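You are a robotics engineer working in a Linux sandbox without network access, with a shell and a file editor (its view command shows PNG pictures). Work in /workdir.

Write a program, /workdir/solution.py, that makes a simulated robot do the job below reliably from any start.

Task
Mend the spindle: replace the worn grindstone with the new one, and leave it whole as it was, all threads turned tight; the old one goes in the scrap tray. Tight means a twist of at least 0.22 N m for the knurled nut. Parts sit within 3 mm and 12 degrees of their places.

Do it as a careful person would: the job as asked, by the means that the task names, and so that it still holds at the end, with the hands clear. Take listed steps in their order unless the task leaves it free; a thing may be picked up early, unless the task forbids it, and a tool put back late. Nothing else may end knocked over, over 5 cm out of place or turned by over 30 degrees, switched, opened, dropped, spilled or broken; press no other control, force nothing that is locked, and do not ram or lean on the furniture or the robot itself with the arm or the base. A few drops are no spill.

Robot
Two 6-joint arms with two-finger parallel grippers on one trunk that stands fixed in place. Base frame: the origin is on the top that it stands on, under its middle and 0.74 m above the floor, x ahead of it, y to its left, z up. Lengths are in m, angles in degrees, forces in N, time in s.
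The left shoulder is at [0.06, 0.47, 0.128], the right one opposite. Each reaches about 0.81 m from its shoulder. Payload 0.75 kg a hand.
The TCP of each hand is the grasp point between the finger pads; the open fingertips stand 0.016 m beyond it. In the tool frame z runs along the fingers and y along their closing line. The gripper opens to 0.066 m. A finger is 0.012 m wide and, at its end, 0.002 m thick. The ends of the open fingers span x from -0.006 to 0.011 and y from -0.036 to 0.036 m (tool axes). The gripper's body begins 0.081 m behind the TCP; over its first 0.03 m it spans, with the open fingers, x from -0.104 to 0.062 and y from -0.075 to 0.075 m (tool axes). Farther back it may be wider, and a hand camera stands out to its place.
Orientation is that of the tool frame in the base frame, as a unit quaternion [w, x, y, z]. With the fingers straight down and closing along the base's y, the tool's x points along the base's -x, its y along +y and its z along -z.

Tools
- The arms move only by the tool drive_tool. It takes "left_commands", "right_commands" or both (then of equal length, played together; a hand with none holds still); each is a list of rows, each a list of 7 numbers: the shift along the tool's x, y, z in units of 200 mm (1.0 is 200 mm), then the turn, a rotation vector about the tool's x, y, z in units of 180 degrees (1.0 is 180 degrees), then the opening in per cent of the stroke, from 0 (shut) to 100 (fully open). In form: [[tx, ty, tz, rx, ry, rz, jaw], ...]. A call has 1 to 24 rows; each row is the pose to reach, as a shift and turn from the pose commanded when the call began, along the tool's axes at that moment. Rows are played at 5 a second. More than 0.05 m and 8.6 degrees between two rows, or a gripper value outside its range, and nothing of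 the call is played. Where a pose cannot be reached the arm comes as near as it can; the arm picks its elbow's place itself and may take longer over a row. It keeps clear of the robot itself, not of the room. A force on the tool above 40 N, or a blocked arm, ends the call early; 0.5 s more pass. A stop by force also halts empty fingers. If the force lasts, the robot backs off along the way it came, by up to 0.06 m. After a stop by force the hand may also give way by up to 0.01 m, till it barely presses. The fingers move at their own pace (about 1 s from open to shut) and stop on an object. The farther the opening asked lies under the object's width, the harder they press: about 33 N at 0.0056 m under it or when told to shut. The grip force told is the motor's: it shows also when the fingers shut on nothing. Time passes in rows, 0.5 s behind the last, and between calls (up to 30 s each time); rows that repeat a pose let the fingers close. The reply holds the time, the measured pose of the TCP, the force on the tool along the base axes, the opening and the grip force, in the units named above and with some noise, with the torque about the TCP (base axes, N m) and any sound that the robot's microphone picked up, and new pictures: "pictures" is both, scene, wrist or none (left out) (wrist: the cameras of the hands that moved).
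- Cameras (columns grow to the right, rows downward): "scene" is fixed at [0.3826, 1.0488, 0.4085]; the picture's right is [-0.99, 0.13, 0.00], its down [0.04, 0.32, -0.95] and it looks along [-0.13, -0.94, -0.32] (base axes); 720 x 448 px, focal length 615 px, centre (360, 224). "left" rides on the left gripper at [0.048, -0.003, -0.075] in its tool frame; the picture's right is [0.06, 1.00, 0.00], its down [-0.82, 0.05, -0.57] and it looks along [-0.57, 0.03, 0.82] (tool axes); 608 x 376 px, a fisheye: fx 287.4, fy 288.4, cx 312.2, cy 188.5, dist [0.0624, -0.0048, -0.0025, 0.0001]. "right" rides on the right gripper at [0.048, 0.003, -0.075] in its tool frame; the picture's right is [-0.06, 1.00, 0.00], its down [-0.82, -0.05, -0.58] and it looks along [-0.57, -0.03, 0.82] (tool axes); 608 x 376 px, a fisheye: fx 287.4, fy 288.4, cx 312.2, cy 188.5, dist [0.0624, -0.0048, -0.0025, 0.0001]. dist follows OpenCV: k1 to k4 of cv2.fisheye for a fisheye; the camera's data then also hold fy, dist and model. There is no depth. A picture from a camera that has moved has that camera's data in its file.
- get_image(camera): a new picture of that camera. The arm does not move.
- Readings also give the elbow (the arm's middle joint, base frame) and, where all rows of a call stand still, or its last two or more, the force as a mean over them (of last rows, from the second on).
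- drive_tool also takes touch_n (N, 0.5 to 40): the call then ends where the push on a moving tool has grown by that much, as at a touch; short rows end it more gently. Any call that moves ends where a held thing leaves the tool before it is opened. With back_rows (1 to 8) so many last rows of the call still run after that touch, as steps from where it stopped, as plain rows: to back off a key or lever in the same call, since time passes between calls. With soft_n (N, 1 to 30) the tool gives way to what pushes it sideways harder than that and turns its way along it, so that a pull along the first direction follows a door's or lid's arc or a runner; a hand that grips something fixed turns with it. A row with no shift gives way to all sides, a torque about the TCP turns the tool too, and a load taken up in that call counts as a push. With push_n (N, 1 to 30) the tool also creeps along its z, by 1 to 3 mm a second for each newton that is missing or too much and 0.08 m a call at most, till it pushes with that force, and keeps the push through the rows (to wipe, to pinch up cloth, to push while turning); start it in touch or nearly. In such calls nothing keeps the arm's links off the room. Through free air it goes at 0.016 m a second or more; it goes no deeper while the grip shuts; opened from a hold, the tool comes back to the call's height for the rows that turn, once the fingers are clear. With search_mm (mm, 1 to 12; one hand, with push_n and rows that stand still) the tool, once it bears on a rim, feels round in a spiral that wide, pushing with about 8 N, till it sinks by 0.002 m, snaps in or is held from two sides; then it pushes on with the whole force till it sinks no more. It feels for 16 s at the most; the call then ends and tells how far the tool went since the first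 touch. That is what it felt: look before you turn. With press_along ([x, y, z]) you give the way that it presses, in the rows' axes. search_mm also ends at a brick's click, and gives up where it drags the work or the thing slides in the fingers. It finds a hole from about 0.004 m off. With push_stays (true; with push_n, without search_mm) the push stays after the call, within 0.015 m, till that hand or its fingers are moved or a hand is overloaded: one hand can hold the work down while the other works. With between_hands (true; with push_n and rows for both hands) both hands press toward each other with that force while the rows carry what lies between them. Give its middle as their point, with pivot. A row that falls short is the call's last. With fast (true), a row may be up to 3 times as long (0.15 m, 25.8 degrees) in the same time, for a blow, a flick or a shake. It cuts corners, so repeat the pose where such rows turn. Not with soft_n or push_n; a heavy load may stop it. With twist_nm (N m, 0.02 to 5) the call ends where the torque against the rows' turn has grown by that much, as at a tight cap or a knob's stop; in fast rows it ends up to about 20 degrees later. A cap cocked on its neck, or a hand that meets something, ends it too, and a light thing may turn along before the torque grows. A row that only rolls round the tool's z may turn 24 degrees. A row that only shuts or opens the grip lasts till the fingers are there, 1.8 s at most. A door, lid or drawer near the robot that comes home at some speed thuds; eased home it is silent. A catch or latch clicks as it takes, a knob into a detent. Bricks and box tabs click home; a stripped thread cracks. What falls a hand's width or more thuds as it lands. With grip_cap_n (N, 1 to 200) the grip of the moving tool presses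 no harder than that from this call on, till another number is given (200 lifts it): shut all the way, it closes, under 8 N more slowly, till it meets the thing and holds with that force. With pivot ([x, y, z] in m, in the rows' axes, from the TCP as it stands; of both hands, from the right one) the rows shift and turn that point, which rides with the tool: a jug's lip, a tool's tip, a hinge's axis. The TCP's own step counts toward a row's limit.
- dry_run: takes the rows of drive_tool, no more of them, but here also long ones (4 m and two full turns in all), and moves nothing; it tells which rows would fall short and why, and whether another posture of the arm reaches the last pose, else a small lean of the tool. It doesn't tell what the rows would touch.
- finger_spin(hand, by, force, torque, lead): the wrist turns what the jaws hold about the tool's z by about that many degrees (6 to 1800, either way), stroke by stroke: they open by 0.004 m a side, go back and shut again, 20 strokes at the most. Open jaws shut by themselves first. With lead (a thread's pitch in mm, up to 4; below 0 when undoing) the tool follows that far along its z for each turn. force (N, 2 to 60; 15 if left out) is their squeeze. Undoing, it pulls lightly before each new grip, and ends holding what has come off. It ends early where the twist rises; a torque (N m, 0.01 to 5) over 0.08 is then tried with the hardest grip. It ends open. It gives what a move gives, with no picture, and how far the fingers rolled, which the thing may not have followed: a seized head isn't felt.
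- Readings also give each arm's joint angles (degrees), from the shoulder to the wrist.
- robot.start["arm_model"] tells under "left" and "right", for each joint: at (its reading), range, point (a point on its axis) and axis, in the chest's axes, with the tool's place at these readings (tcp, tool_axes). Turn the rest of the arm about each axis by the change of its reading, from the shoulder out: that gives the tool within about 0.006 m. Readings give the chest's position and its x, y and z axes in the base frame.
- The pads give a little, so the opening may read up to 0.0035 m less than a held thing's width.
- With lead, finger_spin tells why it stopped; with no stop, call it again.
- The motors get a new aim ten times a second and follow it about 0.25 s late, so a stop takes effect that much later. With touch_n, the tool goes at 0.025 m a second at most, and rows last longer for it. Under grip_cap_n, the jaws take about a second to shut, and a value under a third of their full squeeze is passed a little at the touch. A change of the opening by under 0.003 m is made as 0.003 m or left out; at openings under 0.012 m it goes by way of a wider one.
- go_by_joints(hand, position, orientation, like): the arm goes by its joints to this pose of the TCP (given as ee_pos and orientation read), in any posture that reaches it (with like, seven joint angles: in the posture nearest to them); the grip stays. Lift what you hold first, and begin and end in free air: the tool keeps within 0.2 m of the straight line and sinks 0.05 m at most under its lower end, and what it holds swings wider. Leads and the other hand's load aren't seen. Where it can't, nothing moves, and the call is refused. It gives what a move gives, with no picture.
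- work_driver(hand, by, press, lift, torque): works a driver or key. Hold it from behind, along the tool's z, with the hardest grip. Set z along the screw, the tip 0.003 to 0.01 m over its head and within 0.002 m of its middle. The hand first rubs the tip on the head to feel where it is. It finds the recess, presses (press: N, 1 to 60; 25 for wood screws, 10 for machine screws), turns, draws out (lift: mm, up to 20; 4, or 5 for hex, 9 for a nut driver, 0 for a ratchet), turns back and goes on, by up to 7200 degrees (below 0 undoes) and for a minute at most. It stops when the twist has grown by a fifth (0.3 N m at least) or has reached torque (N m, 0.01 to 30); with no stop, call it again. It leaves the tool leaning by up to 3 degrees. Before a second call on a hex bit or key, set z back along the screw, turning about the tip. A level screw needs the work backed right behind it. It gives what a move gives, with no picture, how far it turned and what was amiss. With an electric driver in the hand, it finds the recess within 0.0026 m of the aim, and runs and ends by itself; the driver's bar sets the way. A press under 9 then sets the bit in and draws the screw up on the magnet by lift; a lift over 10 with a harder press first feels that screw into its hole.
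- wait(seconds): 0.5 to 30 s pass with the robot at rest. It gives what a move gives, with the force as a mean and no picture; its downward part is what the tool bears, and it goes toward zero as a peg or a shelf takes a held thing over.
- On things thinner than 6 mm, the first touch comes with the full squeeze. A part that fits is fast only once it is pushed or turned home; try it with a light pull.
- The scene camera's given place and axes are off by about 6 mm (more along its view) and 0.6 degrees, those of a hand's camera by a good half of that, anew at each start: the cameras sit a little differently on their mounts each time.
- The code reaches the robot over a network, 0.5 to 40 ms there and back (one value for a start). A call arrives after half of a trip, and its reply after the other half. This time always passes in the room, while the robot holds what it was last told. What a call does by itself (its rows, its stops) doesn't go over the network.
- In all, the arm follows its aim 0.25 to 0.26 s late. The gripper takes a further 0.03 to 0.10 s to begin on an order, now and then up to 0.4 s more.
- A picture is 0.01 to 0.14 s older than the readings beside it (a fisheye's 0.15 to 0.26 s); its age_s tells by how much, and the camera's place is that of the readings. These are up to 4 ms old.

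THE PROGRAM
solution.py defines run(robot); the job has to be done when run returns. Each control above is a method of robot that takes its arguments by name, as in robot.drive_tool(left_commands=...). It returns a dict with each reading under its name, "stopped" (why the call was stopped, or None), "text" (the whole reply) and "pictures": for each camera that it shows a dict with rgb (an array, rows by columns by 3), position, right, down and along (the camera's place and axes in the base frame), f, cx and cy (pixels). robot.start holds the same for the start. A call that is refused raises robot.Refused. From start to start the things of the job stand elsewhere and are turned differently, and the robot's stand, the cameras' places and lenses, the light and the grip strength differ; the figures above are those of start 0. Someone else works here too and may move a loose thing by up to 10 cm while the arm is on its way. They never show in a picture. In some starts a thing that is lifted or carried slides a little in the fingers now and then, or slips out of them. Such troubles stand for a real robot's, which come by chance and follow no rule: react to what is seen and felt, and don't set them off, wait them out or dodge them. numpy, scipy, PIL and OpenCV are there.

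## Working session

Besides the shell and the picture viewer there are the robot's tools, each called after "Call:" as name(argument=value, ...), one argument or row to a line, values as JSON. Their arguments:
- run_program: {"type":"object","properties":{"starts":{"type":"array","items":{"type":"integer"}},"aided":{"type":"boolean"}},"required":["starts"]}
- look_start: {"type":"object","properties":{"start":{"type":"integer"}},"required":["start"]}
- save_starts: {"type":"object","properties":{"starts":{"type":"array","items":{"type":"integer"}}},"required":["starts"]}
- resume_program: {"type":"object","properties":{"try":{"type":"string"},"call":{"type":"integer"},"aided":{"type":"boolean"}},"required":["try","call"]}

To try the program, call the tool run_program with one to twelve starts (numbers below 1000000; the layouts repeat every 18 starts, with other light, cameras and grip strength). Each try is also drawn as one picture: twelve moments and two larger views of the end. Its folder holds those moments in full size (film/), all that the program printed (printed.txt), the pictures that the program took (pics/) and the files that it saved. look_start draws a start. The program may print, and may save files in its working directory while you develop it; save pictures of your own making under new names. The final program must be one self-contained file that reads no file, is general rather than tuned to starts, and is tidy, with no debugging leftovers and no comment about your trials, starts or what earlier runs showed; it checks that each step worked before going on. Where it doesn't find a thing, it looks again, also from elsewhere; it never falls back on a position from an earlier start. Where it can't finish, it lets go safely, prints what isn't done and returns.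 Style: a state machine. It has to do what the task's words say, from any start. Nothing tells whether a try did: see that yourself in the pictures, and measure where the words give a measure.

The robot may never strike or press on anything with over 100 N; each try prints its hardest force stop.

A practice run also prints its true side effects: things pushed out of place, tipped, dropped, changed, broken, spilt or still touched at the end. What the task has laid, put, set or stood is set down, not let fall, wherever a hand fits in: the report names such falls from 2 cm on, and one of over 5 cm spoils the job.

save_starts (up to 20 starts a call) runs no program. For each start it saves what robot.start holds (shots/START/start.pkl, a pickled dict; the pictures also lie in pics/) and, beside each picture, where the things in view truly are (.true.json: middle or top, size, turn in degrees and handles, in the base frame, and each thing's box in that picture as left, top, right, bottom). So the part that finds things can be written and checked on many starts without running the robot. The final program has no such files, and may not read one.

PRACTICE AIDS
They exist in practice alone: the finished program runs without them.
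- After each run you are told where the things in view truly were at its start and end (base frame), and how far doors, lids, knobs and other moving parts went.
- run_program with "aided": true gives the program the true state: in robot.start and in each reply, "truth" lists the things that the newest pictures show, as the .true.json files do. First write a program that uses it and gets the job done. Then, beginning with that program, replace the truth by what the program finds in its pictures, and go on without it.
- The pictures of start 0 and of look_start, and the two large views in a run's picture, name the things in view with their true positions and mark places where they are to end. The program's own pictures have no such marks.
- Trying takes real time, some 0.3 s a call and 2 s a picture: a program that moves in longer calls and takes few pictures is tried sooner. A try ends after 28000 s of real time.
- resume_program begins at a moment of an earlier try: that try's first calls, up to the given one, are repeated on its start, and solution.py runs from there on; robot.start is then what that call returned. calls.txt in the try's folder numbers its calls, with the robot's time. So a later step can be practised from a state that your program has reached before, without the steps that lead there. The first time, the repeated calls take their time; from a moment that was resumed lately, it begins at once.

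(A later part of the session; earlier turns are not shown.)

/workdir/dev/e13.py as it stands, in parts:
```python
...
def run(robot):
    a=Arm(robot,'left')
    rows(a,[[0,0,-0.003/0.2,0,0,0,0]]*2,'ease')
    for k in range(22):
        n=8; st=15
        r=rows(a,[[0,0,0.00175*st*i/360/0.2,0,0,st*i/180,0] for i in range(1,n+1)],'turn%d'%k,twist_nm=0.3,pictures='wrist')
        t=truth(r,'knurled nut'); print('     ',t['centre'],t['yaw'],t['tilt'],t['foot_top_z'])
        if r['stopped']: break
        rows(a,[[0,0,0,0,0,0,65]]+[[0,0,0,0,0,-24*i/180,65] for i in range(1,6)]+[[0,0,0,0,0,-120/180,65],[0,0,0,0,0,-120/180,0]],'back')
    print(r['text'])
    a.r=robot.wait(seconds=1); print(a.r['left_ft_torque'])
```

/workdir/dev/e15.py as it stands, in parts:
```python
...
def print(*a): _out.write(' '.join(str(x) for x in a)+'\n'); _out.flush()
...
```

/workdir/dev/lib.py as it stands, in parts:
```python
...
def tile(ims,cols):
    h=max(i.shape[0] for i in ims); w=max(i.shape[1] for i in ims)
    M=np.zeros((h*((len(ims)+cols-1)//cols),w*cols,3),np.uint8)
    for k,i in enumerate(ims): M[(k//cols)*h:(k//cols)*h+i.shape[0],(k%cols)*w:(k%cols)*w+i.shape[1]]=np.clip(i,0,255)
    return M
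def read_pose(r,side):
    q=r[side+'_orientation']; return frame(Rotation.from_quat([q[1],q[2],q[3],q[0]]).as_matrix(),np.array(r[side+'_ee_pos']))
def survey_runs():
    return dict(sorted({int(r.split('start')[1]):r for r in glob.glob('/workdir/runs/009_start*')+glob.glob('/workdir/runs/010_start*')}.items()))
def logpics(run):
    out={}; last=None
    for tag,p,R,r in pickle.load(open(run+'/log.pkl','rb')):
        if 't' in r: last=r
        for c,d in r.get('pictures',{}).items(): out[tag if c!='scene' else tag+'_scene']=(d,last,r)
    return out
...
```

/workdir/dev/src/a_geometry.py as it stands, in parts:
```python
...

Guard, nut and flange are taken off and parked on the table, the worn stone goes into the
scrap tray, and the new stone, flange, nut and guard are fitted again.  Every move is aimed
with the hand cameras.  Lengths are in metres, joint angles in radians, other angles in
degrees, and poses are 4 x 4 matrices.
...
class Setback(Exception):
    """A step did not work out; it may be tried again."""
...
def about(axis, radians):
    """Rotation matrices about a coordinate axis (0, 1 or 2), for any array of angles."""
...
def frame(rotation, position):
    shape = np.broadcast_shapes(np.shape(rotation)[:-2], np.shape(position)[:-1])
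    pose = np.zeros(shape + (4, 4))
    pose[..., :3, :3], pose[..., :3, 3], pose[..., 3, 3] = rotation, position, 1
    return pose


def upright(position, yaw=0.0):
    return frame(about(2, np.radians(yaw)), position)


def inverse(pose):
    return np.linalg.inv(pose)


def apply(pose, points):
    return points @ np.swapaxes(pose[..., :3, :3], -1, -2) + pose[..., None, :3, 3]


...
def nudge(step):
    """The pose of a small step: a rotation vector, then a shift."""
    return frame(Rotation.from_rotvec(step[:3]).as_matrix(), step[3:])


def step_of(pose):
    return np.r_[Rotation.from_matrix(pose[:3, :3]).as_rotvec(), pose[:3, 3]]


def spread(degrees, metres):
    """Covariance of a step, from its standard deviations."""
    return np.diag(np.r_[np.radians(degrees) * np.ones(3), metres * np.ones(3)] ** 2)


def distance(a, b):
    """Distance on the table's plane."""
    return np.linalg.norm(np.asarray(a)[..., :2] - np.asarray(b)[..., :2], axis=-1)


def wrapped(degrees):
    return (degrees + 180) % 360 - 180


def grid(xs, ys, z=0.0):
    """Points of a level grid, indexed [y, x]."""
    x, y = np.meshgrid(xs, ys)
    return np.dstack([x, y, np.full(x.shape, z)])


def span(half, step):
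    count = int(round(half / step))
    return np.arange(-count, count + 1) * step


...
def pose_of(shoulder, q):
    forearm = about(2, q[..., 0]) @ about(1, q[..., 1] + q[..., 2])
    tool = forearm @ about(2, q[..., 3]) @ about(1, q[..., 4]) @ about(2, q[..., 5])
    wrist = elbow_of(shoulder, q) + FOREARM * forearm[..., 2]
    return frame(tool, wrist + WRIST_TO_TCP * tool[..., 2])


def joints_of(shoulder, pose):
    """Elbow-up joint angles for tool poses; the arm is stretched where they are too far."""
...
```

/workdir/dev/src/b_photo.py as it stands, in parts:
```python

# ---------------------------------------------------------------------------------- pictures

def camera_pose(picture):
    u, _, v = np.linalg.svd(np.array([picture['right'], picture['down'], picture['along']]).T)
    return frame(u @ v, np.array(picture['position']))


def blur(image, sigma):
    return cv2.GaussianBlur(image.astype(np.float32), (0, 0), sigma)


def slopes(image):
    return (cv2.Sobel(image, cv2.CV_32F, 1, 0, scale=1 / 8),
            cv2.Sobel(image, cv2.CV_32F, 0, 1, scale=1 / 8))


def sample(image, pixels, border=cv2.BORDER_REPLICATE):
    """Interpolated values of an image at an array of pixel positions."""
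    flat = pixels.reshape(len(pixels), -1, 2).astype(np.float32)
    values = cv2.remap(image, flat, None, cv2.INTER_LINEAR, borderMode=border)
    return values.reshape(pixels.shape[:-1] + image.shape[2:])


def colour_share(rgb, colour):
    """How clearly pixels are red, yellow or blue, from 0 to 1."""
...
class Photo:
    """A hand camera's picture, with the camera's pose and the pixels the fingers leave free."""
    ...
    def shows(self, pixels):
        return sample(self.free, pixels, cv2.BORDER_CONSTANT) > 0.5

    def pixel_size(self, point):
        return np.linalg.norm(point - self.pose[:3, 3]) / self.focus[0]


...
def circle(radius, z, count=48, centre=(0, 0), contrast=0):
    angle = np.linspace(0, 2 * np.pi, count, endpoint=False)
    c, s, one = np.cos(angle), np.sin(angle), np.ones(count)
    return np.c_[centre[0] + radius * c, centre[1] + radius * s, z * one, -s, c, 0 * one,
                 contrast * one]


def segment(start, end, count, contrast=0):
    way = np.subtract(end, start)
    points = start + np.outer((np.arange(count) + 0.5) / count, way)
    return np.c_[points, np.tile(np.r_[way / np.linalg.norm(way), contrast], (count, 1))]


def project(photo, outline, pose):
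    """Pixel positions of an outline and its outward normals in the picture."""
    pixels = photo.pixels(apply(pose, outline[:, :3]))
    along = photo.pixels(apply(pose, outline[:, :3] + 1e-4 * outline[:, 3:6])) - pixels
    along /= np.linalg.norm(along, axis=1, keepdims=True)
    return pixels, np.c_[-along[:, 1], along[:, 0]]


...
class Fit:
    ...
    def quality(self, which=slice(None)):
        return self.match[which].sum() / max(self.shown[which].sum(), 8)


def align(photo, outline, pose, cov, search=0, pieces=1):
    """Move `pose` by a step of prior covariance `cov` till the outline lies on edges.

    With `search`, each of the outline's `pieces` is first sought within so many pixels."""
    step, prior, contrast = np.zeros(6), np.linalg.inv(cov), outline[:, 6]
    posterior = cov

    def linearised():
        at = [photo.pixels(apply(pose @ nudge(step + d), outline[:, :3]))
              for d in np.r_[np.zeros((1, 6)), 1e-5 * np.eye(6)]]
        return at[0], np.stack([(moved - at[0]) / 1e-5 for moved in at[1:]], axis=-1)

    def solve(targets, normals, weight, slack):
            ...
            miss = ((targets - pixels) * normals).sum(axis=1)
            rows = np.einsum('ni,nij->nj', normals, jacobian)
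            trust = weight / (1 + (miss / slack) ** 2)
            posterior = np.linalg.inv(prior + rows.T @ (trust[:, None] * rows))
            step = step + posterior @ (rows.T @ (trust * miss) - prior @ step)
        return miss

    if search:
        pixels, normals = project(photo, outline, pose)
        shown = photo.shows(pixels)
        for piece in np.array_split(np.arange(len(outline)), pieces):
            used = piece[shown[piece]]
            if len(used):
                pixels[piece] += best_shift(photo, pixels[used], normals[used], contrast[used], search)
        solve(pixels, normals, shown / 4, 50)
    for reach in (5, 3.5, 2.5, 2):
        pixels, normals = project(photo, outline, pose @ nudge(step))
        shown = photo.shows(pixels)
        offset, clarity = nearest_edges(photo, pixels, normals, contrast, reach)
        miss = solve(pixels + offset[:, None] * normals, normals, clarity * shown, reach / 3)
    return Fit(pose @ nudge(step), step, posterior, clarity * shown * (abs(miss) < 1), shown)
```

```bash
cd /workdir; cat > dev/src/c_things.py <<'EOF'


# ------------------------------------------------------------------- the things and their looks

FINGERTIP = 0.016               # beyond the TCP
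PAD_MIDDLE = 0.0025             # along the tool's x
FULL_OPENING = 0.066
PLATE_HALF, PLATE_TOP = np.array([0.0788, 0.0636]), 0.012
SCREW_PLACE = np.array([0.0664, 0.0513])
SHAFT_TOP = 0.1115
TRAY_HALF, TRAY_RIM, TRAY_FLOOR = np.array([0.065, 0.055]), 0.022, 0.004
LEAFLET_HALF, LEAFLET_TOP, LEAFLET_SLOPE = np.array([0.21, 0.0965]), 0.265, 2.0


@dataclass(eq=False)
class Part:
    """A round part of the spindle.  Its own frame has the origin in the middle of its foot."""
    name: str
    tiers: tuple                # radius and top height of its cylinders, from the widest up
    marks: tuple                # radii of further circles on its top
    colour: tuple               # colour, and the radius and height at which it shows
    bite: float                 # how far the fingertips go below its top
    opening: float              # of the fingers, before they shut on it
    seat: float                 # height of its foot on the spindle
    place: str = 'spindle'      # or 'table', 'hand', 'tray', 'lost'
    foot: np.ndarray = field(default_factory=lambda: np.zeros(3))

    @property
    def radius(self):
        return self.tiers[0][0]

    @property
    def height(self):
        return self.tiers[-1][1]

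    @property
    def width(self):
        return 2 * self.tiers[-1][0]

    @property
    def rings(self):
        return self.tiers + tuple((radius, self.height) for radius in self.marks)

    def outline(self):
        return np.vstack([circle(r, z, 16 + int(1500 * r)) for r, z in self.rings])


def spindle_parts():
    """The stack from the bottom up, and the new stone."""
    stone = dict(tiers=((0.029, 0.025),), marks=(0.0208, 0.0075), bite=0.018,
                 opening=FULL_OPENING, seat=0.061)
    return (Part('worn stone', colour=None, **stone),
            Part('flange', ((0.02, 0.0047), (0.0135, 0.014)), (0.007,), None, 0.007, 0.036, 0.086),
            Part('nut', ((0.0167, 0.014),), (0.0063,), ('yellow', 0.012, 0.014), 0.01, 0.048, 0.1),
            Part('guard', ((0.0374, 0.116), (0.0129, 0.135)), (), ('red', 0.03, 0.116), 0.013,
                 0.048, PLATE_TOP),
            Part('new stone', colour=('blue', 0.015, 0.025), place='lost', **stone))


def finger_corners(width, side):
    """Corners of a finger's end in the tool frame, from its back round the tip to its pad."""
    y = width / 2 + 0.0003
    return np.array([[0.013, y + 0.008, -0.005], [0.0081, y + 0.0016, FINGERTIP],
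                     [0.0081, y, FINGERTIP], [-0.002, y, FINGERTIP],
                     [-0.0055, y, -0.005]]) * [1, side, 1]


def finger_outline():
    edges = []
    for side in (-1, 1):
        corners = finger_corners(FULL_OPENING, side)[::side]
        for a, b in (corners[0:2], corners[3:5], corners[1:3] if side < 0 else corners[2:4]):
            edges.append(segment(a + (b - a) / 10, b - (b - a) / 10, 14, contrast=1))
    return np.vstack(edges)


def mask_fingers(photo, tool, width):
    height, breadth = photo.free.shape
    for side in (-1, 1):
        corners = finger_corners(width, side)
        corners[[0, 4]] += 2 * (corners[[0, 4]] - corners[[1, 3]])
        edge = photo.pixels(apply(tool, corners))
        border = 0 if side < 0 else breadth
        shape = np.int32(np.r_[edge, [[edge[4, 0], height], [border, height],
                                      [border, min(edge[0, 1], edge[1, 1] + 15)]]])
        cv2.fillPoly(photo.free, [shape], 0)
        cv2.polylines(photo.free, [shape], True, 0, 7)


def unhidden(outline, photo, pose, tiers):
    """The points of an outline that no cylinder (radius, top height) on its axis hides."""
    points = outline[:, :3]
    sight = apply(inverse(pose), photo.pose[None, :3, 3]) - points
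    nearest = -(points * sight)[:, :2].sum(axis=1) / (sight[:, :2] ** 2).sum(axis=1)
    hidden = np.zeros(len(points), bool)
    for radius, top in tiers:
        share = np.clip(nearest, 0, np.maximum((top - points[:, 2]) / sight[:, 2], 0))
        passing = np.linalg.norm((points + share[:, None] * sight)[:, :2], axis=1)
        hidden |= (passing < radius + 0.001) & (points[:, 2] < top - 0.0015)
    return outline[~hidden]


def ring_map(photo, points, cell, radii):
    """How well circles of these radii round each point of a level grid lie on edges."""
    pixels = photo.pixels(points)
    across, down = slopes(blur(sample(photo.rgb, pixels), 0.9))
    floor = (2 * photo.grain) ** 2
    weight = photo.shows(pixels) / ((across ** 2 + down ** 2).sum(axis=2) + floor)
    straight = (across ** 2 - down ** 2).sum(axis=2) * weight
    oblique = (2 * across * down).sum(axis=2) * weight
    maps = []
    for radius in radii:
        x, y, _ = np.moveaxis(grid(*[span(radius + 3 * cell, cell)] * 2), -1, 0)
        band = np.exp(-0.5 * ((np.hypot(x, y) - radius) / max(0.7 * cell, 0.02 * radius)) ** 2)
        kernel = band / band.sum() * np.exp(2j * np.arctan2(y, x))
        maps.append(cv2.filter2D(straight, -1, kernel.real, borderType=cv2.BORDER_CONSTANT)
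                    + cv2.filter2D(oblique, -1, kernel.imag, borderType=cv2.BORDER_CONSTANT))
    return maps


def shows_colour(photo, part, poses):
    """Share of the visible top that has the part's colour, or none if the part has none."""
    name, radius, height = part.colour or (None, 0.8 * part.rings[1][0], part.height)
    pixels = photo.pixels(apply(poses, circle(radius, height, 16)[:, :3]))
    rgb, shown = sample(photo.rgb, pixels), photo.shows(pixels)
    if name:
        share = colour_share(rgb, name)
    else:
        share = np.min([1 - colour_share(rgb, other) for other in ('red', 'blue')], axis=0)
    return (share * shown).sum(axis=-1) / np.maximum(shown.sum(axis=-1), 8)


def part_guesses(photo, part, near, reach, count=4):
    """Likely poses of a part that stands at the height of `near`, the best first."""
    cell = np.clip(photo.pixel_size(near + part.height * UP), 0.0006, 0.0014)
    offsets = span(reach + part.radius, cell)
    feet = grid(offsets, offsets) + near
    maps = []
    for height in {z for _, z in part.rings}:
        maps += ring_map(photo, feet + height * UP, cell, [r for r, z in part.rings if z == height])
    score = np.exp(np.log(np.maximum(maps, 0.03)).mean(axis=0)).astype(np.float32)
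    peaks = (score == cv2.dilate(score, np.ones((9, 9)))) & (score > 0.07)
    peaks &= distance(feet, near) <= reach
    if not peaks.any():
        return []
    poses = upright(feet[peaks])
    score = score[peaks] * shows_colour(photo, part, poses)
    return [(score[k], poses[k]) for k in np.argsort(-score)[:count] if score[k] > 0.05]


def fit_part(photo, part, pose, cov, search=0):
    """Refine the pose of a part.  Returns it with a quality from 0 to 1."""
    outline = unhidden(part.outline(), photo, pose, part.tiers)
    fit = align(photo, outline, pose, cov, search)
    radii = np.linalg.norm(outline[:, :2], axis=1)
    rings = [fit.quality(np.isclose(radii, radius)) for radius, _ in part.rings]
    colour = min(1, 2 * shows_colour(photo, part, fit.pose[None])[0])
    return fit.pose, colour * min(1, 2 * fit.shown.mean()) * (np.mean(rings) + min(rings)) / 2


def plate_outline(photo, pose, stack):
    """What a camera sees of the spindle's fixed edges, with these parts on it."""
    corners = np.c_[PLATE_HALF * [[-1, -1], [1, -1], [1, 1], [-1, 1]], np.full(4, PLATE_TOP)]
    eye = apply(inverse(pose), photo.pose[None, :3, 3])[0]
    edges = [circle(0.0045, 0.0135, 12, SCREW_PLACE * np.sign(corner[:2]), contrast=1)
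             for corner in corners]
    for a, b in zip(corners, np.roll(corners, -1, axis=0)):
        if np.cross(b - a, eye - a)[2] > -0.0005:
            edges.append(segment(a + (b - a) / 20, b - (b - a) / 20, 24))
    edges += [circle(0.005, SHAFT_TOP, 20), circle(0.02, 0.061, 36)]
    tiers = [(0.027, 0.055)] + [(r, part.seat + z) for part in stack for r, z in part.tiers]
    if not stack:
        tiers.append((0.006, SHAFT_TOP - 0.002))
    elif stack[-1].name in ('nut', 'guard'):
        edges.append(stack[-1].outline() + [0, 0, stack[-1].seat, 0, 0, 0, 0])
    return unhidden(np.vstack(edges), photo, pose, tiers)


def plate_guess(photo, axis):
    """The pose of the plate, but for half a turn, from the place of its axis."""
    cell = 0.0015
    offsets = span(0.125, cell)
    pixels = photo.pixels(grid(offsets, offsets, PLATE_TOP) + axis)
    shown = photo.shows(pixels)
    grey = np.log(sample(photo.rgb, pixels).mean(axis=2) + 20)
    spots = np.clip(blur(grey, 5) - blur(grey, 1.5), 0, 0.4) * shown
    edges = [blur(np.tanh(abs(slope) * 30) * shown, 1) for slope in slopes(blur(grey, 1))]
    shifts = grid(span(0.012, cell), span(0.012, cell)).reshape(-1, 3)
    screws = np.c_[SCREW_PLACE * [[-1, -1], [1, -1], [1, 1], [-1, 1]], np.zeros(4)]
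    corners = np.c_[PLATE_HALF * np.sign(screws[:, :2]), np.zeros(4)]
    rim = np.vstack([segment(a, b, 12) for a, b in zip(corners, np.roll(corners, -1, axis=0))])
    best = (-1, None)
    for yaw in range(0, 180, 2):
        poses = upright(shifts, yaw)
        at_screws, at_rim = (apply(poses, p[:, :3])[..., :2] / cell + len(offsets) // 2
                             for p in (screws, rim))
        way = abs(rim[:, 3:6] @ poses[0, :3, :3].T)
        on_edge = sample(edges[0], at_rim) * way[:, 1] + sample(edges[1], at_rim) * way[:, 0]
        score = sample(spots, at_screws).sum(axis=1) + on_edge.mean(axis=1)
        if score.max() > best[0]:
            best = score.max(), upright(axis + shifts[score.argmax()], yaw)
    return best[1]


def find_tray(photo, near, reach):
    """The tray's pose, and the share of it that was seen."""
    cell = 0.003
    offsets = span(reach + 0.09, cell)
    points = grid(offsets + near[0], offsets + near[1], TRAY_RIM - 0.004)
    pixels = photo.pixels(points)
    yellow = sample(colour_share(photo.rgb, 'yellow'), pixels)
    evidence = (2 * yellow - 1) * photo.shows(pixels)
    patch = grid(span(0.09, cell), span(0.09, cell))
    aside = 0.1 * distance(points, near) + (distance(points, near) > reach)
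    best = (None, -1)
    for yaw in range(0, 180, 6):
        inside = (abs(patch @ about(2, np.radians(yaw)))[..., :2] < TRAY_HALF).all(axis=2)
        score = cv2.filter2D(evidence, -1, inside / inside.sum(), borderType=cv2.BORDER_CONSTANT)
        k = np.unravel_index(np.argmax(score - aside), score.shape)
        if score[k] > best[1]:
            best = upright(points[k] * [1, 1, 0], yaw), score[k]
    return best
EOF
cat > dev/t_parts.py <<'EOF'
from lib import *
import time
PARTS=dict(zip(('worn grindstone','clamp flange','knurled nut','wheel guard','new grindstone'),spindle_parts()))
def mount_of(P,side,tags):
    d,last,r=P[tags[0]]; given=inverse(read_pose(last,side))@camera_pose(d)
    ph=Photo(dict(d,rgb=np.max([P[t][0]['rgb'] for t in tags],axis=0)),given)
    f=align(ph,finger_outline(),np.eye(4),spread(.25,.003),25,2)
    return given,inverse(f.pose)@given,f.quality()
def photo_of(d,given,mount,w):
    tool=camera_pose(d)@inverse(given); ph=Photo(d,tool@mount); mask_fingers(ph,tool,w); return ph
if __name__=='__main__':
  ims=[]
  for s,run in survey_runs().items():
    P=logpics(run); T={}
    for d,last,r in P.values():
        for t in r.get('truth',[]):
            if 'centre' in t: T[t['name']]=t
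    o=f'{s}:'
    for side in ('left','right'):
        given,mount,q=mount_of(P,side,[side+str(k) for k in range(3)]); o+=f' [{side[0]} {q:.2f}]'
        for k in range(3):
            ph=photo_of(P[side+str(k)][0],given,mount,.066)
            for n,z in (('wheel guard',.012),('new grindstone',0)):
                part=PARTS[n]; t0=time.time()
                for sc,pose in part_guesses(ph,part,np.array([ph.pose[0,3]+.08,ph.pose[1,3],z]),.42,3):
                    p,q=fit_part(ph,part,pose,spread(1,.008)); e=distance(p[:3,3],T[n]['centre'])
                    if q>.15 or e<.05: o+=f" {n[0]}{k}{'' if e<.05 else '!!'}({sc:.2f},{q:.2f},{e*1e3:.0f})"
            p,q=find_tray(ph,ph.pose[:3,3],.45)
            if q>.15: e=distance(p[:3,3],T['scrap tray']['centre']); o+=f" T{k}{'' if e<.05 else '!!'}({q:.2f},{e*1e3:.0f})"
    print(o)
  print(time.time()-t0)
EOF
python3 dev/t_parts.py
```

```text
0: [l 1.00] n0!!(0.05,0.16,287) T0(1.00,11) w1(0.75,0.74,12) w1(0.08,0.13,6) n1(0.53,0.61,21) n1(0.06,0.24,13) n1(0.05,0.24,29) T1(0.48,5) w2(0.72,0.77,3) w2(0.12,0.20,12) w2(0.08,0.21,30) n2!!(0.15,0.25,326) n2!!(0.09,0.38,322) n2!!(0.06,0.17,218) T2(0.30,20) [r 1.00] w1(0.14,0.39,32) w1(0.14,0.31,37) w1!!(0.14,0.26,59) n1(0.78,0.56,20) n1(0.12,0.30,28) n1(0.11,0.22,34) n2!!(0.08,0.17,207)
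1: [l 1.00] n0(0.61,0.63,21) n0(0.08,0.19,11) n0(0.07,0.22,13) T0(0.95,8) w1(0.29,0.61,11) w1!!(0.10,0.23,257) w1!!(0.09,0.22,246) n1(0.83,0.67,8) n1(0.11,0.23,20) n1(0.10,0.18,6) T1(1.00,12) w2(0.85,0.81,5) w2!!(0.08,0.15,247) w2!!(0.07,0.18,248) n2(0.07,0.18,3) [r 1.00] w1!!(0.09,0.19,110) w1!!(0.08,0.22,130) n1(0.74,0.72,29) n1(0.11,0.26,29) n1(0.10,0.22,49) w2!!(0.09,0.37,244) n2!!(0.08,0.26,239) n2!!(0.05,0.30,307)
2: [l 1.00] w0(0.16,0.35,7) w0!!(0.09,0.23,150) n0(0.06,0.14,11) T0(1.00,4) w1(0.80,0.90,4) w1(0.07,0.14,15) w1(0.06,0.17,29) n1(0.82,0.53,9) n1(0.09,0.30,11) n1(0.08,0.24,19) T1(0.48,10) w2(0.78,0.85,11) w2(0.09,0.15,12) n2!!(0.07,0.17,228) T2(0.15,26) [r 1.00] n1(0.82,0.66,47) n1(0.05,0.27,46)
3: [l 1.00] w1(0.54,0.67,21) w1!!(0.09,0.31,62) w1(0.08,0.29,40) w2(0.27,0.79,17) w2(0.15,0.34,24) w2(0.07,0.35,49) n2(0.82,0.57,18) n2(0.09,0.24,27) n2(0.09,0.22,30) T2!!(0.24,62) [r 1.00] w1(0.73,0.58,8) w1!!(0.13,0.31,73) w1!!(0.09,0.32,61) w2(0.09,0.11,7) T2(0.96,10)
4: [l 1.00] T1!!(0.95,73) w2(0.19,0.20,26) w2(0.12,0.21,9) w2(0.07,0.21,41) n2(0.80,0.37,20) n2(0.10,0.13,9) n2(0.10,0.25,16) T2(0.47,45) [r 1.00] w1!!(0.09,0.40,77) w1!!(0.08,0.34,59) w1!!(0.05,0.18,86) w2(0.14,0.63,19) w2!!(0.13,0.22,71) w2(0.12,0.29,14) T2(1.00,19)
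5: [l 1.00] w0(0.48,0.87,29) w0!!(0.09,0.20,198) w0!!(0.09,0.29,74) T0(1.00,21) w1(0.76,0.81,21) w1!!(0.09,0.24,253) w1(0.07,0.17,15) n1(0.52,0.79,36) n1!!(0.07,0.19,50) T1(0.39,12) w2(0.79,0.83,12) w2(0.09,0.16,22) w2(0.08,0.13,26) n2(0.07,0.16,28) [r 1.00] w1!!(0.11,0.38,52) n1(0.77,0.52,31) n1(0.13,0.30,23) n1(0.12,0.30,26) w2!!(0.05,0.18,254) n2(0.14,0.20,25) n2!!(0.10,0.19,149) n2!!(0.09,0.21,133)
6: [l 1.00] w1(0.33,0.72,13) T1(0.98,18) w2(0.09,0.34,9) w2(0.08,0.16,13) w2(0.07,0.25,22) n2(0.81,0.48,21) n2(0.11,0.28,30) n2(0.09,0.20,18) [r 1.00] w1(0.23,0.90,30) w1!!(0.20,0.27,53) w1(0.13,0.36,42) T1(0.24,18) w2(0.23,0.60,15) n2!!(0.06,0.25,336) T2(0.99,14)
7: [l 1.00] w0!!(0.09,0.26,126) w0!!(0.07,0.24,133) T0(0.98,11) w1(0.83,0.54,12) w1(0.09,0.16,26) T1(0.54,13) w2(0.82,0.84,13) w2(0.10,0.27,35) w2(0.09,0.22,12) n2(0.71,0.39,15) [r 1.00] w1(0.08,0.09,46) n1(0.80,0.82,18) n1(0.10,0.21,18) n1(0.10,0.27,27) n2(0.86,0.75,13) n2(0.10,0.22,17) n2(0.08,0.30,29)
8: [l 1.00] w0(0.25,0.42,26) w0!!(0.10,0.30,125) w0!!(0.07,0.21,124) T0(1.00,32) w1(0.76,0.46,27) w1!!(0.09,0.18,163) w1(0.09,0.26,20) T1(0.72,41) w2(0.78,0.74,28) w2(0.10,0.26,37) w2(0.09,0.20,44) n2(0.74,0.48,37) n2(0.05,0.19,49) [r 1.00] w1(0.30,0.75,30) w1(0.28,0.29,49) w1(0.26,0.75,28) n1(0.65,0.53,29) n2(0.78,0.66,28) n2(0.11,0.25,17) n2(0.06,0.28,35)
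9: [l 1.00] w1(0.51,0.90,13) w1(0.05,0.17,31) n1(0.43,0.89,23) n1(0.06,0.23,19) n1(0.06,0.16,32) T1(0.28,20) w2(0.39,0.78,11) w2(0.10,0.32,30) w2(0.07,0.31,27) n2(0.56,0.62,21) n2(0.09,0.15,35) n2(0.06,0.10,31) T2(0.43,5) [r 1.00] w1!!(0.09,0.23,88) w1!!(0.07,0.31,54) w1!!(0.06,0.22,78) T2(1.00,10)
11: [l 1.00] w0!!(0.09,0.19,111) w0!!(0.09,0.16,148) T0(0.98,4) w1(0.70,0.92,6) w1(0.11,0.37,36) w1!!(0.07,0.28,208) T1(0.91,5) w2(0.38,0.93,5) w2(0.07,0.28,28) w2!!(0.06,0.16,205) n2(0.78,0.58,10) n2!!(0.09,0.31,92) n2(0.08,0.26,7) T2(0.76,17) [r 1.00] w1(0.45,0.77,26) w1!!(0.29,0.25,51) w1!!(0.13,0.18,128) n2(0.85,0.40,17) n2!!(0.08,0.27,96) n2!!(0.07,0.33,95)
13: [l 1.00] w1(0.57,0.76,20) w1(0.22,0.46,19) w1!!(0.11,0.33,59) n1(0.81,0.61,20) n1(0.11,0.31,13) n1(0.10,0.24,34) w2!!(0.06,0.28,227) w2!!(0.06,0.20,220) n2(0.83,0.57,8) n2!!(0.18,0.30,311) n2!!(0.15,0.35,271) [r 1.00] T0(0.97,24) w1(0.61,0.95,21) w1(0.30,0.26,19) w1(0.17,0.27,16) T1(0.98,27) n2!!(0.12,0.29,268) n2!!(0.11,0.25,265) T2(0.95,35)
15: [l 1.00] w1(0.29,0.75,7) T1(0.61,25) w2(0.13,0.21,9) w2(0.10,0.29,29) w2(0.08,0.25,26) n2(0.81,0.77,12) n2(0.10,0.27,1) n2(0.10,0.23,22) T2(0.29,17) [r 1.00] w1!!(0.12,0.36,83) w1!!(0.10,0.19,98) w1(0.09,0.16,7) T1(0.22,4) w2(0.07,0.17,42) w2(0.06,0.08,20) w2(0.06,0.11,13) n2!!(0.12,0.31,252) n2!!(0.10,0.26,263) n2!!(0.10,0.36,307) T2(0.99,6)
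16: [l 1.00] w0(0.28,0.76,20) w0!!(0.14,0.41,180) w0(0.12,0.28,15) T0(0.98,26) w1(0.80,0.87,22) T1(0.74,40) w2(0.78,0.52,21) w2(0.10,0.27,45) w2!!(0.08,0.20,110) n2(0.81,0.56,25) n2!!(0.18,0.41,456) n2(0.09,0.20,39) [r 1.00] w1(0.08,0.06,49) n2(0.73,0.68,32) n2(0.11,0.27,44) n2(0.11,0.23,46)
17: [l 1.00] w1(0.29,0.77,24) w1(0.25,0.38,25) w1(0.12,0.31,16) n2(0.85,0.97,34) n2(0.10,0.36,31) n2(0.08,0.15,44) [r 1.00] T0(0.96,28) w1(0.78,0.85,30) w1!!(0.15,0.31,58) w1!!(0.11,0.21,78) T1(0.83,21) w2(0.73,0.78,17) w2!!(0.13,0.32,69) w2(0.12,0.25,48) n2(0.82,0.50,33) n2(0.11,0.22,29) n2!!(0.09,0.39,628) T2(0.99,6)
1.9344770908355713
```

```bash
cd /workdir; cat > dev/src/d_arm.py <<'EOF'


# ---------------------------------------------------------------------------------------- arm

SWING_INWARD = 76.7             # farther toward the middle, the arm would meet the trunk
RUN_UP = np.radians([1.0, -1.6, -1.6, 1.2, 1.6, 1.2])


class Arm:
    """One arm.  Its poses are true ones: the readings corrected by the learnt joint offsets."""

    def __init__(self, robot, side):
        self.robot, self.side, self.reading = robot, side, robot.start
        self.sign = 1 if side == 'left' else -1
        model = robot.start['arm_model'][side]
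        self.shoulder = np.add(robot.start['chest position'], model['point'][1])
        self.limits = np.radians(np.delete(model['range'], 2, axis=0))
        self.limits[0] = np.sort(self.sign * np.radians([-SWING_INWARD, 100]))
        self.limits[2, 0] = ELBOW_BEND + np.radians(12)
        self.offsets = np.zeros(6)
        self.lag = np.zeros(6)
        self.given_mount = inverse(self.read_pose()) @ camera_pose(robot.start['pictures'][side])
        self.mount = self.given_mount
        self.aim = self.read_joints()
        self.aim_known = False
        self.opening = FULL_OPENING
        self.load = None            # the part in the hand
        self.hold = np.eye(4)       # and its pose in the tool frame

    def read(self, name):
        return self.reading[f'{self.side}_{name}']

    def read_pose(self):
        w, x, y, z = self.read('orientation')
        return frame(Rotation.from_quat([x, y, z, w]).as_matrix(), np.array(self.read('ee_pos')))

    def read_joints(self):
        return joints_of(self.shoulder, self.read_pose())

    def pose(self):
        return pose_of(self.shoulder, self.read_joints() + self.offsets)

    def aimed_pose(self):
        return pose_of(self.shoulder, self.aim + self.offsets)

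    def height(self):
        return self.pose()[2, 3]

    def joints_for(self, pose):
        return joints_of(self.shoulder, pose) - self.offsets

    def leeway(self, q):
        """Degrees to the nearest joint limit."""
        return np.degrees(np.minimum(q - self.limits[:, 0], self.limits[:, 1] - q).min(axis=-1))

    def drive(self, path, **options):
        """Play one row for each set of joint angles.  Returns why it was stopped, or None."""
        poses = pose_of(self.shoulder, np.asarray(path))
        while len(poses):
            base = inverse(pose_of(self.shoulder, self.aim))
            steps = np.array([step_of(base @ pose) for pose in poses[:24]])
            steps = steps[np.cumsum(np.linalg.norm(steps[:, :3], axis=1) > 2.6) == 0]
            rows = np.c_[steps[:, 3:] / 0.2, steps[:, :3] / np.pi,
                         np.full(len(steps), 100 * self.opening / FULL_OPENING)]
            self.reading = self.robot.drive_tool(**{f'{self.side}_commands': rows.tolist()}, **options)
            stop = self.reading['stopped']
            if stop or 'out of reach' in self.reading['text']:
                self.aim, self.aim_known = self.read_joints(), False
                if stop and 'twist_nm' in options and 'torque grew' in stop:
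                    return stop
                raise Setback(f'the {self.side} arm did not get there: {stop or "out of reach"}')
            self.aim, poses = joints_of(self.shoulder, poses[len(steps) - 1]), poses[len(steps):]
        return None

    def follow(self, path, pace=0.035, turn=8.0, rest=0, **options):
        """Go through joint angles, by at most `pace` metres and `turn` degrees a row."""
        corners = np.vstack([self.aim, path])
        fine = np.linspace(corners[:-1], corners[1:], 12, axis=1).reshape(-1, 6)
        poses = pose_of(self.shoulder, fine)
        shifts = np.linalg.norm(np.diff(poses[:, :3, 3], axis=0), axis=1)
        turns = Rotation.from_matrix(inverse(poses[:-1])[:, :3, :3] @ poses[1:, :3, :3]).magnitude()
        time = np.r_[0, np.cumsum(np.maximum(shifts / pace, np.degrees(turns) / turn) + 1e-9)]
        moments = np.linspace(0, time[-1], int(np.ceil(time[-1])) + 1)[1:]
        rows = np.array([np.interp(moments, time, joint) for joint in fine.T]).T
        if turn > 8.5:
            options['fast'] = True
        return self.drive(np.r_[rows, np.tile(rows[-1], (rest, 1))], **options)

    def move(self, shift, degrees=0.0, axis=np.zeros(3), **options):
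        """Shift the tool, and turn it about the vertical through the point `axis`."""
        share = np.linspace(0, 1, 13)[1:]
        change = upright(axis + np.outer(share, shift), share * degrees) @ upright(-axis)
        path = self.joints_for(change @ self.aimed_pose())
        if self.leeway(path).min() < min(0, self.leeway(self.aim)):
            raise Setback(f'the {self.side} arm is at the end of its reach')
        return self.follow(path, **options)

    def set_fingers(self, opening):
        self.opening = opening
        self.drive([self.aim] * 2)
        return self.read('width')

    def regain_aim(self):
        """After a stop the commanded pose is known only roughly: set it anew, in free air."""
        if not self.aim_known:
            pose = pose_of(self.shoulder, self.aim)
            x, y, z, w = Rotation.from_matrix(pose[:3, :3]).as_quat().tolist()
            self.reading = self.robot.go_by_joints(hand=self.side, position=pose[:3, 3].tolist(),
                                                   orientation=[w, x, y, z],
                                                   like=self.read('joint angles'))
            self.aim_known = True

    def settle(self, pose, tolerance=0.0007):
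        """Come to rest at a pose.  Each joint runs up from the same side, for its friction."""
        goal = self.joints_for(pose)
        for attempt in range(6):
            aim = goal + self.lag
            run_up = np.clip(aim + RUN_UP * [-self.sign * -1, 1, 1, 1, 1, 1], *self.limits.T)
            aim = np.clip(aim, *self.limits.T)
            self.follow([run_up], rest=1)
            self.drive([(aim + run_up) / 2, aim, aim, aim])
            self.lag = np.clip(self.lag + 0.7 * (goal - self.read_joints()), -0.025, 0.025)
            miss = self.pose()[:3, 3] - pose[:3, 3]
            if np.linalg.norm(miss[:2]) < tolerance * (1 + attempt / 5) and abs(miss[2]) < 0.003:
                break

    def place_photo(self, photo):
        photo.tool = pose_of(self.shoulder, photo.joints + self.offsets)
        photo.pose = photo.tool @ self.mount
        return photo

    def photo_of(self, picture, width):
        photo = Photo(picture, None)
        photo.joints = joints_of(self.shoulder, camera_pose(picture) @ inverse(self.given_mount))
        mask_fingers(self.place_photo(photo), photo.tool, width)
        return photo

    def picture(self):
        return self.robot.get_image(camera=self.side)['pictures'][self.side]

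    def photo(self):
        return self.photo_of(self.picture(), self.read('width'))

    def fit_mount(self, pictures):
        """Find how the camera sits on the hand from the outline of the open fingers."""
        brightest = np.max([picture['rgb'] for picture in pictures], axis=0)
        photo = Photo(dict(pictures[0], rgb=brightest), self.given_mount)
        fit = align(photo, finger_outline(), np.eye(4), spread(0.25, 0.003), 28, pieces=2)
        if fit.quality() < 0.7:
            raise Setback(f'the {self.side} camera does not show the fingertips')
        self.mount = inverse(fit.pose) @ self.given_mount


class Calibration:
    """Kalman filter for the arms' joint offsets and the spindle's pose, fed with its pictures."""

    def __init__(self, arms, spindle):
        self.arms = arms
        self.state = np.r_[np.zeros(12), spindle[:2, 3], np.arctan2(spindle[1, 0], spindle[0, 0])]
        self.cov = np.diag(np.r_[np.radians([0.8, 0.8, 1, 2, 2, 3.5] * 2), 0.04, 0.04, 0.2] ** 2)
        self.last_joints = {}

    def spindle(self, state=None):
        x, y, yaw = (self.state if state is None else state)[12:]
        return upright([x, y, 0], np.degrees(yaw))

    def learn(self, arm, photo, stack, guess=None):
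        """Take in a photo of the spindle, if it fits.  `guess` is where the photo shows it."""
        own = 6 * self.arms.index(arm) + np.arange(6)
        cov = self.cov.copy()
        moved = np.linalg.norm(photo.joints - self.last_joints.get(arm, photo.joints))
        cov[own, own] += np.radians(0.02 + 0.15 * moved) ** 2

        def seen(state):
            camera = pose_of(arm.shoulder, photo.joints + state[own]) @ arm.mount
            return inverse(camera) @ self.spindle(state)

        expected = seen(self.state)
        slope = np.array([step_of(inverse(expected) @ seen(self.state + d)) / 1e-5
                          for d in 1e-5 * np.eye(15)]).T
        prior = slope @ cov @ slope.T + spread(0.05, 0.0002)
        pose, start = self.spindle(), np.zeros(6)
        if guess is not None:
            start = min((step_of(inverse(pose) @ guess @ upright(np.zeros(3), yaw))
                         for yaw in (0, 180)), key=np.linalg.norm)
        outline = plate_outline(photo, pose @ nudge(start), stack)
        fit = align(photo, outline, pose, prior, search=10, start=start)
        if fit.quality() < 0.45 or fit.match.sum() < 35:
            return fit
        gain = cov @ slope.T @ np.linalg.inv(prior)
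        self.state = self.state + gain @ fit.step
        self.cov = cov - gain @ (prior - fit.cov) @ gain.T
        self.last_joints[arm] = photo.joints
        for k, each in enumerate(self.arms):
            each.offsets = self.state[6 * k:6 * k + 6]
        arm.place_photo(photo)
        return fit
EOF
python3 - <<'EOF'
s=open('/workdir/dev/src/b_photo.py').read()
s=s.replace("def align(photo, outline, pose, cov, search=0, pieces=1):","def align(photo, outline, pose, cov, search=0, pieces=1, start=np.zeros(6)):")
s=s.replace("step, prior, contrast = np.zeros(6), np.linalg.inv(cov)","step, prior, contrast = start, np.linalg.inv(cov)")
s=s.replace("        pixels, normals = project(photo, outline, pose)\n","        pixels, normals = project(photo, outline, pose @ nudge(step))\n")
open('/workdir/dev/src/b_photo.py','w').write(s)
EOF
cat > dev/t_cal.py <<'EOF'
from lib import *
class Fake:
    def __init__(s,start): s.start=pickle.load(open(f'/workdir/shots/{start}/start.pkl','rb'))
def survey(s,run,verbose=True):
    P=logpics(run); T={}
    for d,last,r in P.values():
        for t in r.get('truth',[]):
            if 'centre' in t: T[t['name']]=t
    rb=Fake(s); arms=[Arm(rb,'left'),Arm(rb,'right')]; parts=spindle_parts(); guard=parts[3]; views=[]
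    for a in arms:
        pics=[P[a.side+str(k)][0] for k in range(3)]; a.fit_mount(pics)
        for k,d in enumerate(pics):
            ph=a.photo_of(d,.066); g=part_guesses(ph,guard,np.array([ph.pose[0,3]+.08,ph.pose[1,3],.012]),.42,1)
            views.append((g[0][0] if g else 0,a,ph,g[0][1] if g else None,k))
    cal=None; o=f'{s}:'; ims=[]
    for sc,a,ph,pose,k in sorted(views,key=lambda v:-v[0]):
        if sc<.2: break
        old=ph.pose; a.place_photo(ph); 
        g=part_guesses(ph,guard,(apply(ph.pose@inverse(old),pose[None,:3,3])[0])*[1,1,0]+[0,0,.012],.03,1)
        if not g: continue
        guess=plate_guess(ph,g[0][1][:3,3]*[1,1,0])
        if cal is None: cal=Calibration(arms,guess)
        f=cal.learn(a,ph,parts[:4],guess); o+=f' {a.side[0]}{k} g{sc:.2f} q{f.quality():.2f} n{f.match.sum():.0f} |'
    for v in views: v[1].place_photo(v[2])
    S=cal.spindle(); 
    if verbose: print(o,'err',np.round((S[:2,3]-T['wheel guard']['centre'][:2])*1e3),round(wrapped(2*(np.degrees(cal.state[14])-T['wheel guard']['yaw']))/2,1),np.round(np.degrees(cal.state[:12]),1))
    return arms,cal,views,T
if __name__=='__main__':
  for s,run in survey_runs().items():
    arms,cal,views,T=survey(s,run); new=spindle_parts()[4]; o='      '
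    for sc,a,ph,pose,k in views:
        g=part_guesses(ph,new,np.r_[T['new grindstone']['centre'][:2],0],.06,1)
        if g and g[0][0]>.3: o+=f" {a.side[0]}{k}:{np.round((g[0][1][:2,3]-T['new grindstone']['centre'][:2])*1e3)}"
    print(o)
EOF
python3 dev/t_cal.py
```

```text
0: l1 g0.75 q0.90 n173 | l2 g0.73 q0.93 n178 | err [-0.  1.] -0.3 [-0.  -0.2 -0.1 -0.5 -0.7 -3.   0.   0.   0.   0.   0.   0. ]
       l1:[-1.  0.] r1:[-4. 22.]
1: l2 g0.85 q0.94 n223 | l1 g0.29 q0.91 n73 | err [0. 0.] -0.3 [ 0.  -0.2 -0.2 -0.9 -0.3 -2.  -0.  -0.  -0.  -0.  -0.  -0. ]
       l0:[-3. -3.] l1:[-1. -1.] r1:[-21.  27.]
2: l1 g0.80 q0.94 n171 | l2 g0.78 q0.92 n183 | err [-6.  2.] -0.2 [ 0.  -0.4  0.1  0.   0.9 -1.7 -0.  -0.  -0.  -0.  -0.  -0. ]
       l1:[-6.  1.] r0:[56. 11.] r1:[39. 27.]
3: r1 g0.71 q0.80 n137 | l1 g0.54 q0.74 n100 | l2 g0.27 q0.97 n112 | err [2. 4.] -1.2 [-2.1  0.1 -1.1  3.7 -0.7 -1.  -0.2  0.3 -1.1  1.3  2.7  2.3]
       l2:[7. 7.] r1:[10.  3.]Traceback (most recent call last):
  File "/workdir/dev/t_cal.py", line 30, in <module>
    arms,cal,views,T=survey(s,run); new=spindle_parts()[4]; o='      '
                     ~~~~~~^^^^^^^
  File "/workdir/dev/t_cal.py", line 25, in survey
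    S=cal.spindle();
      ^^^^^^^^^^^
AttributeError: 'NoneType' object has no attribute 'spindle'
```

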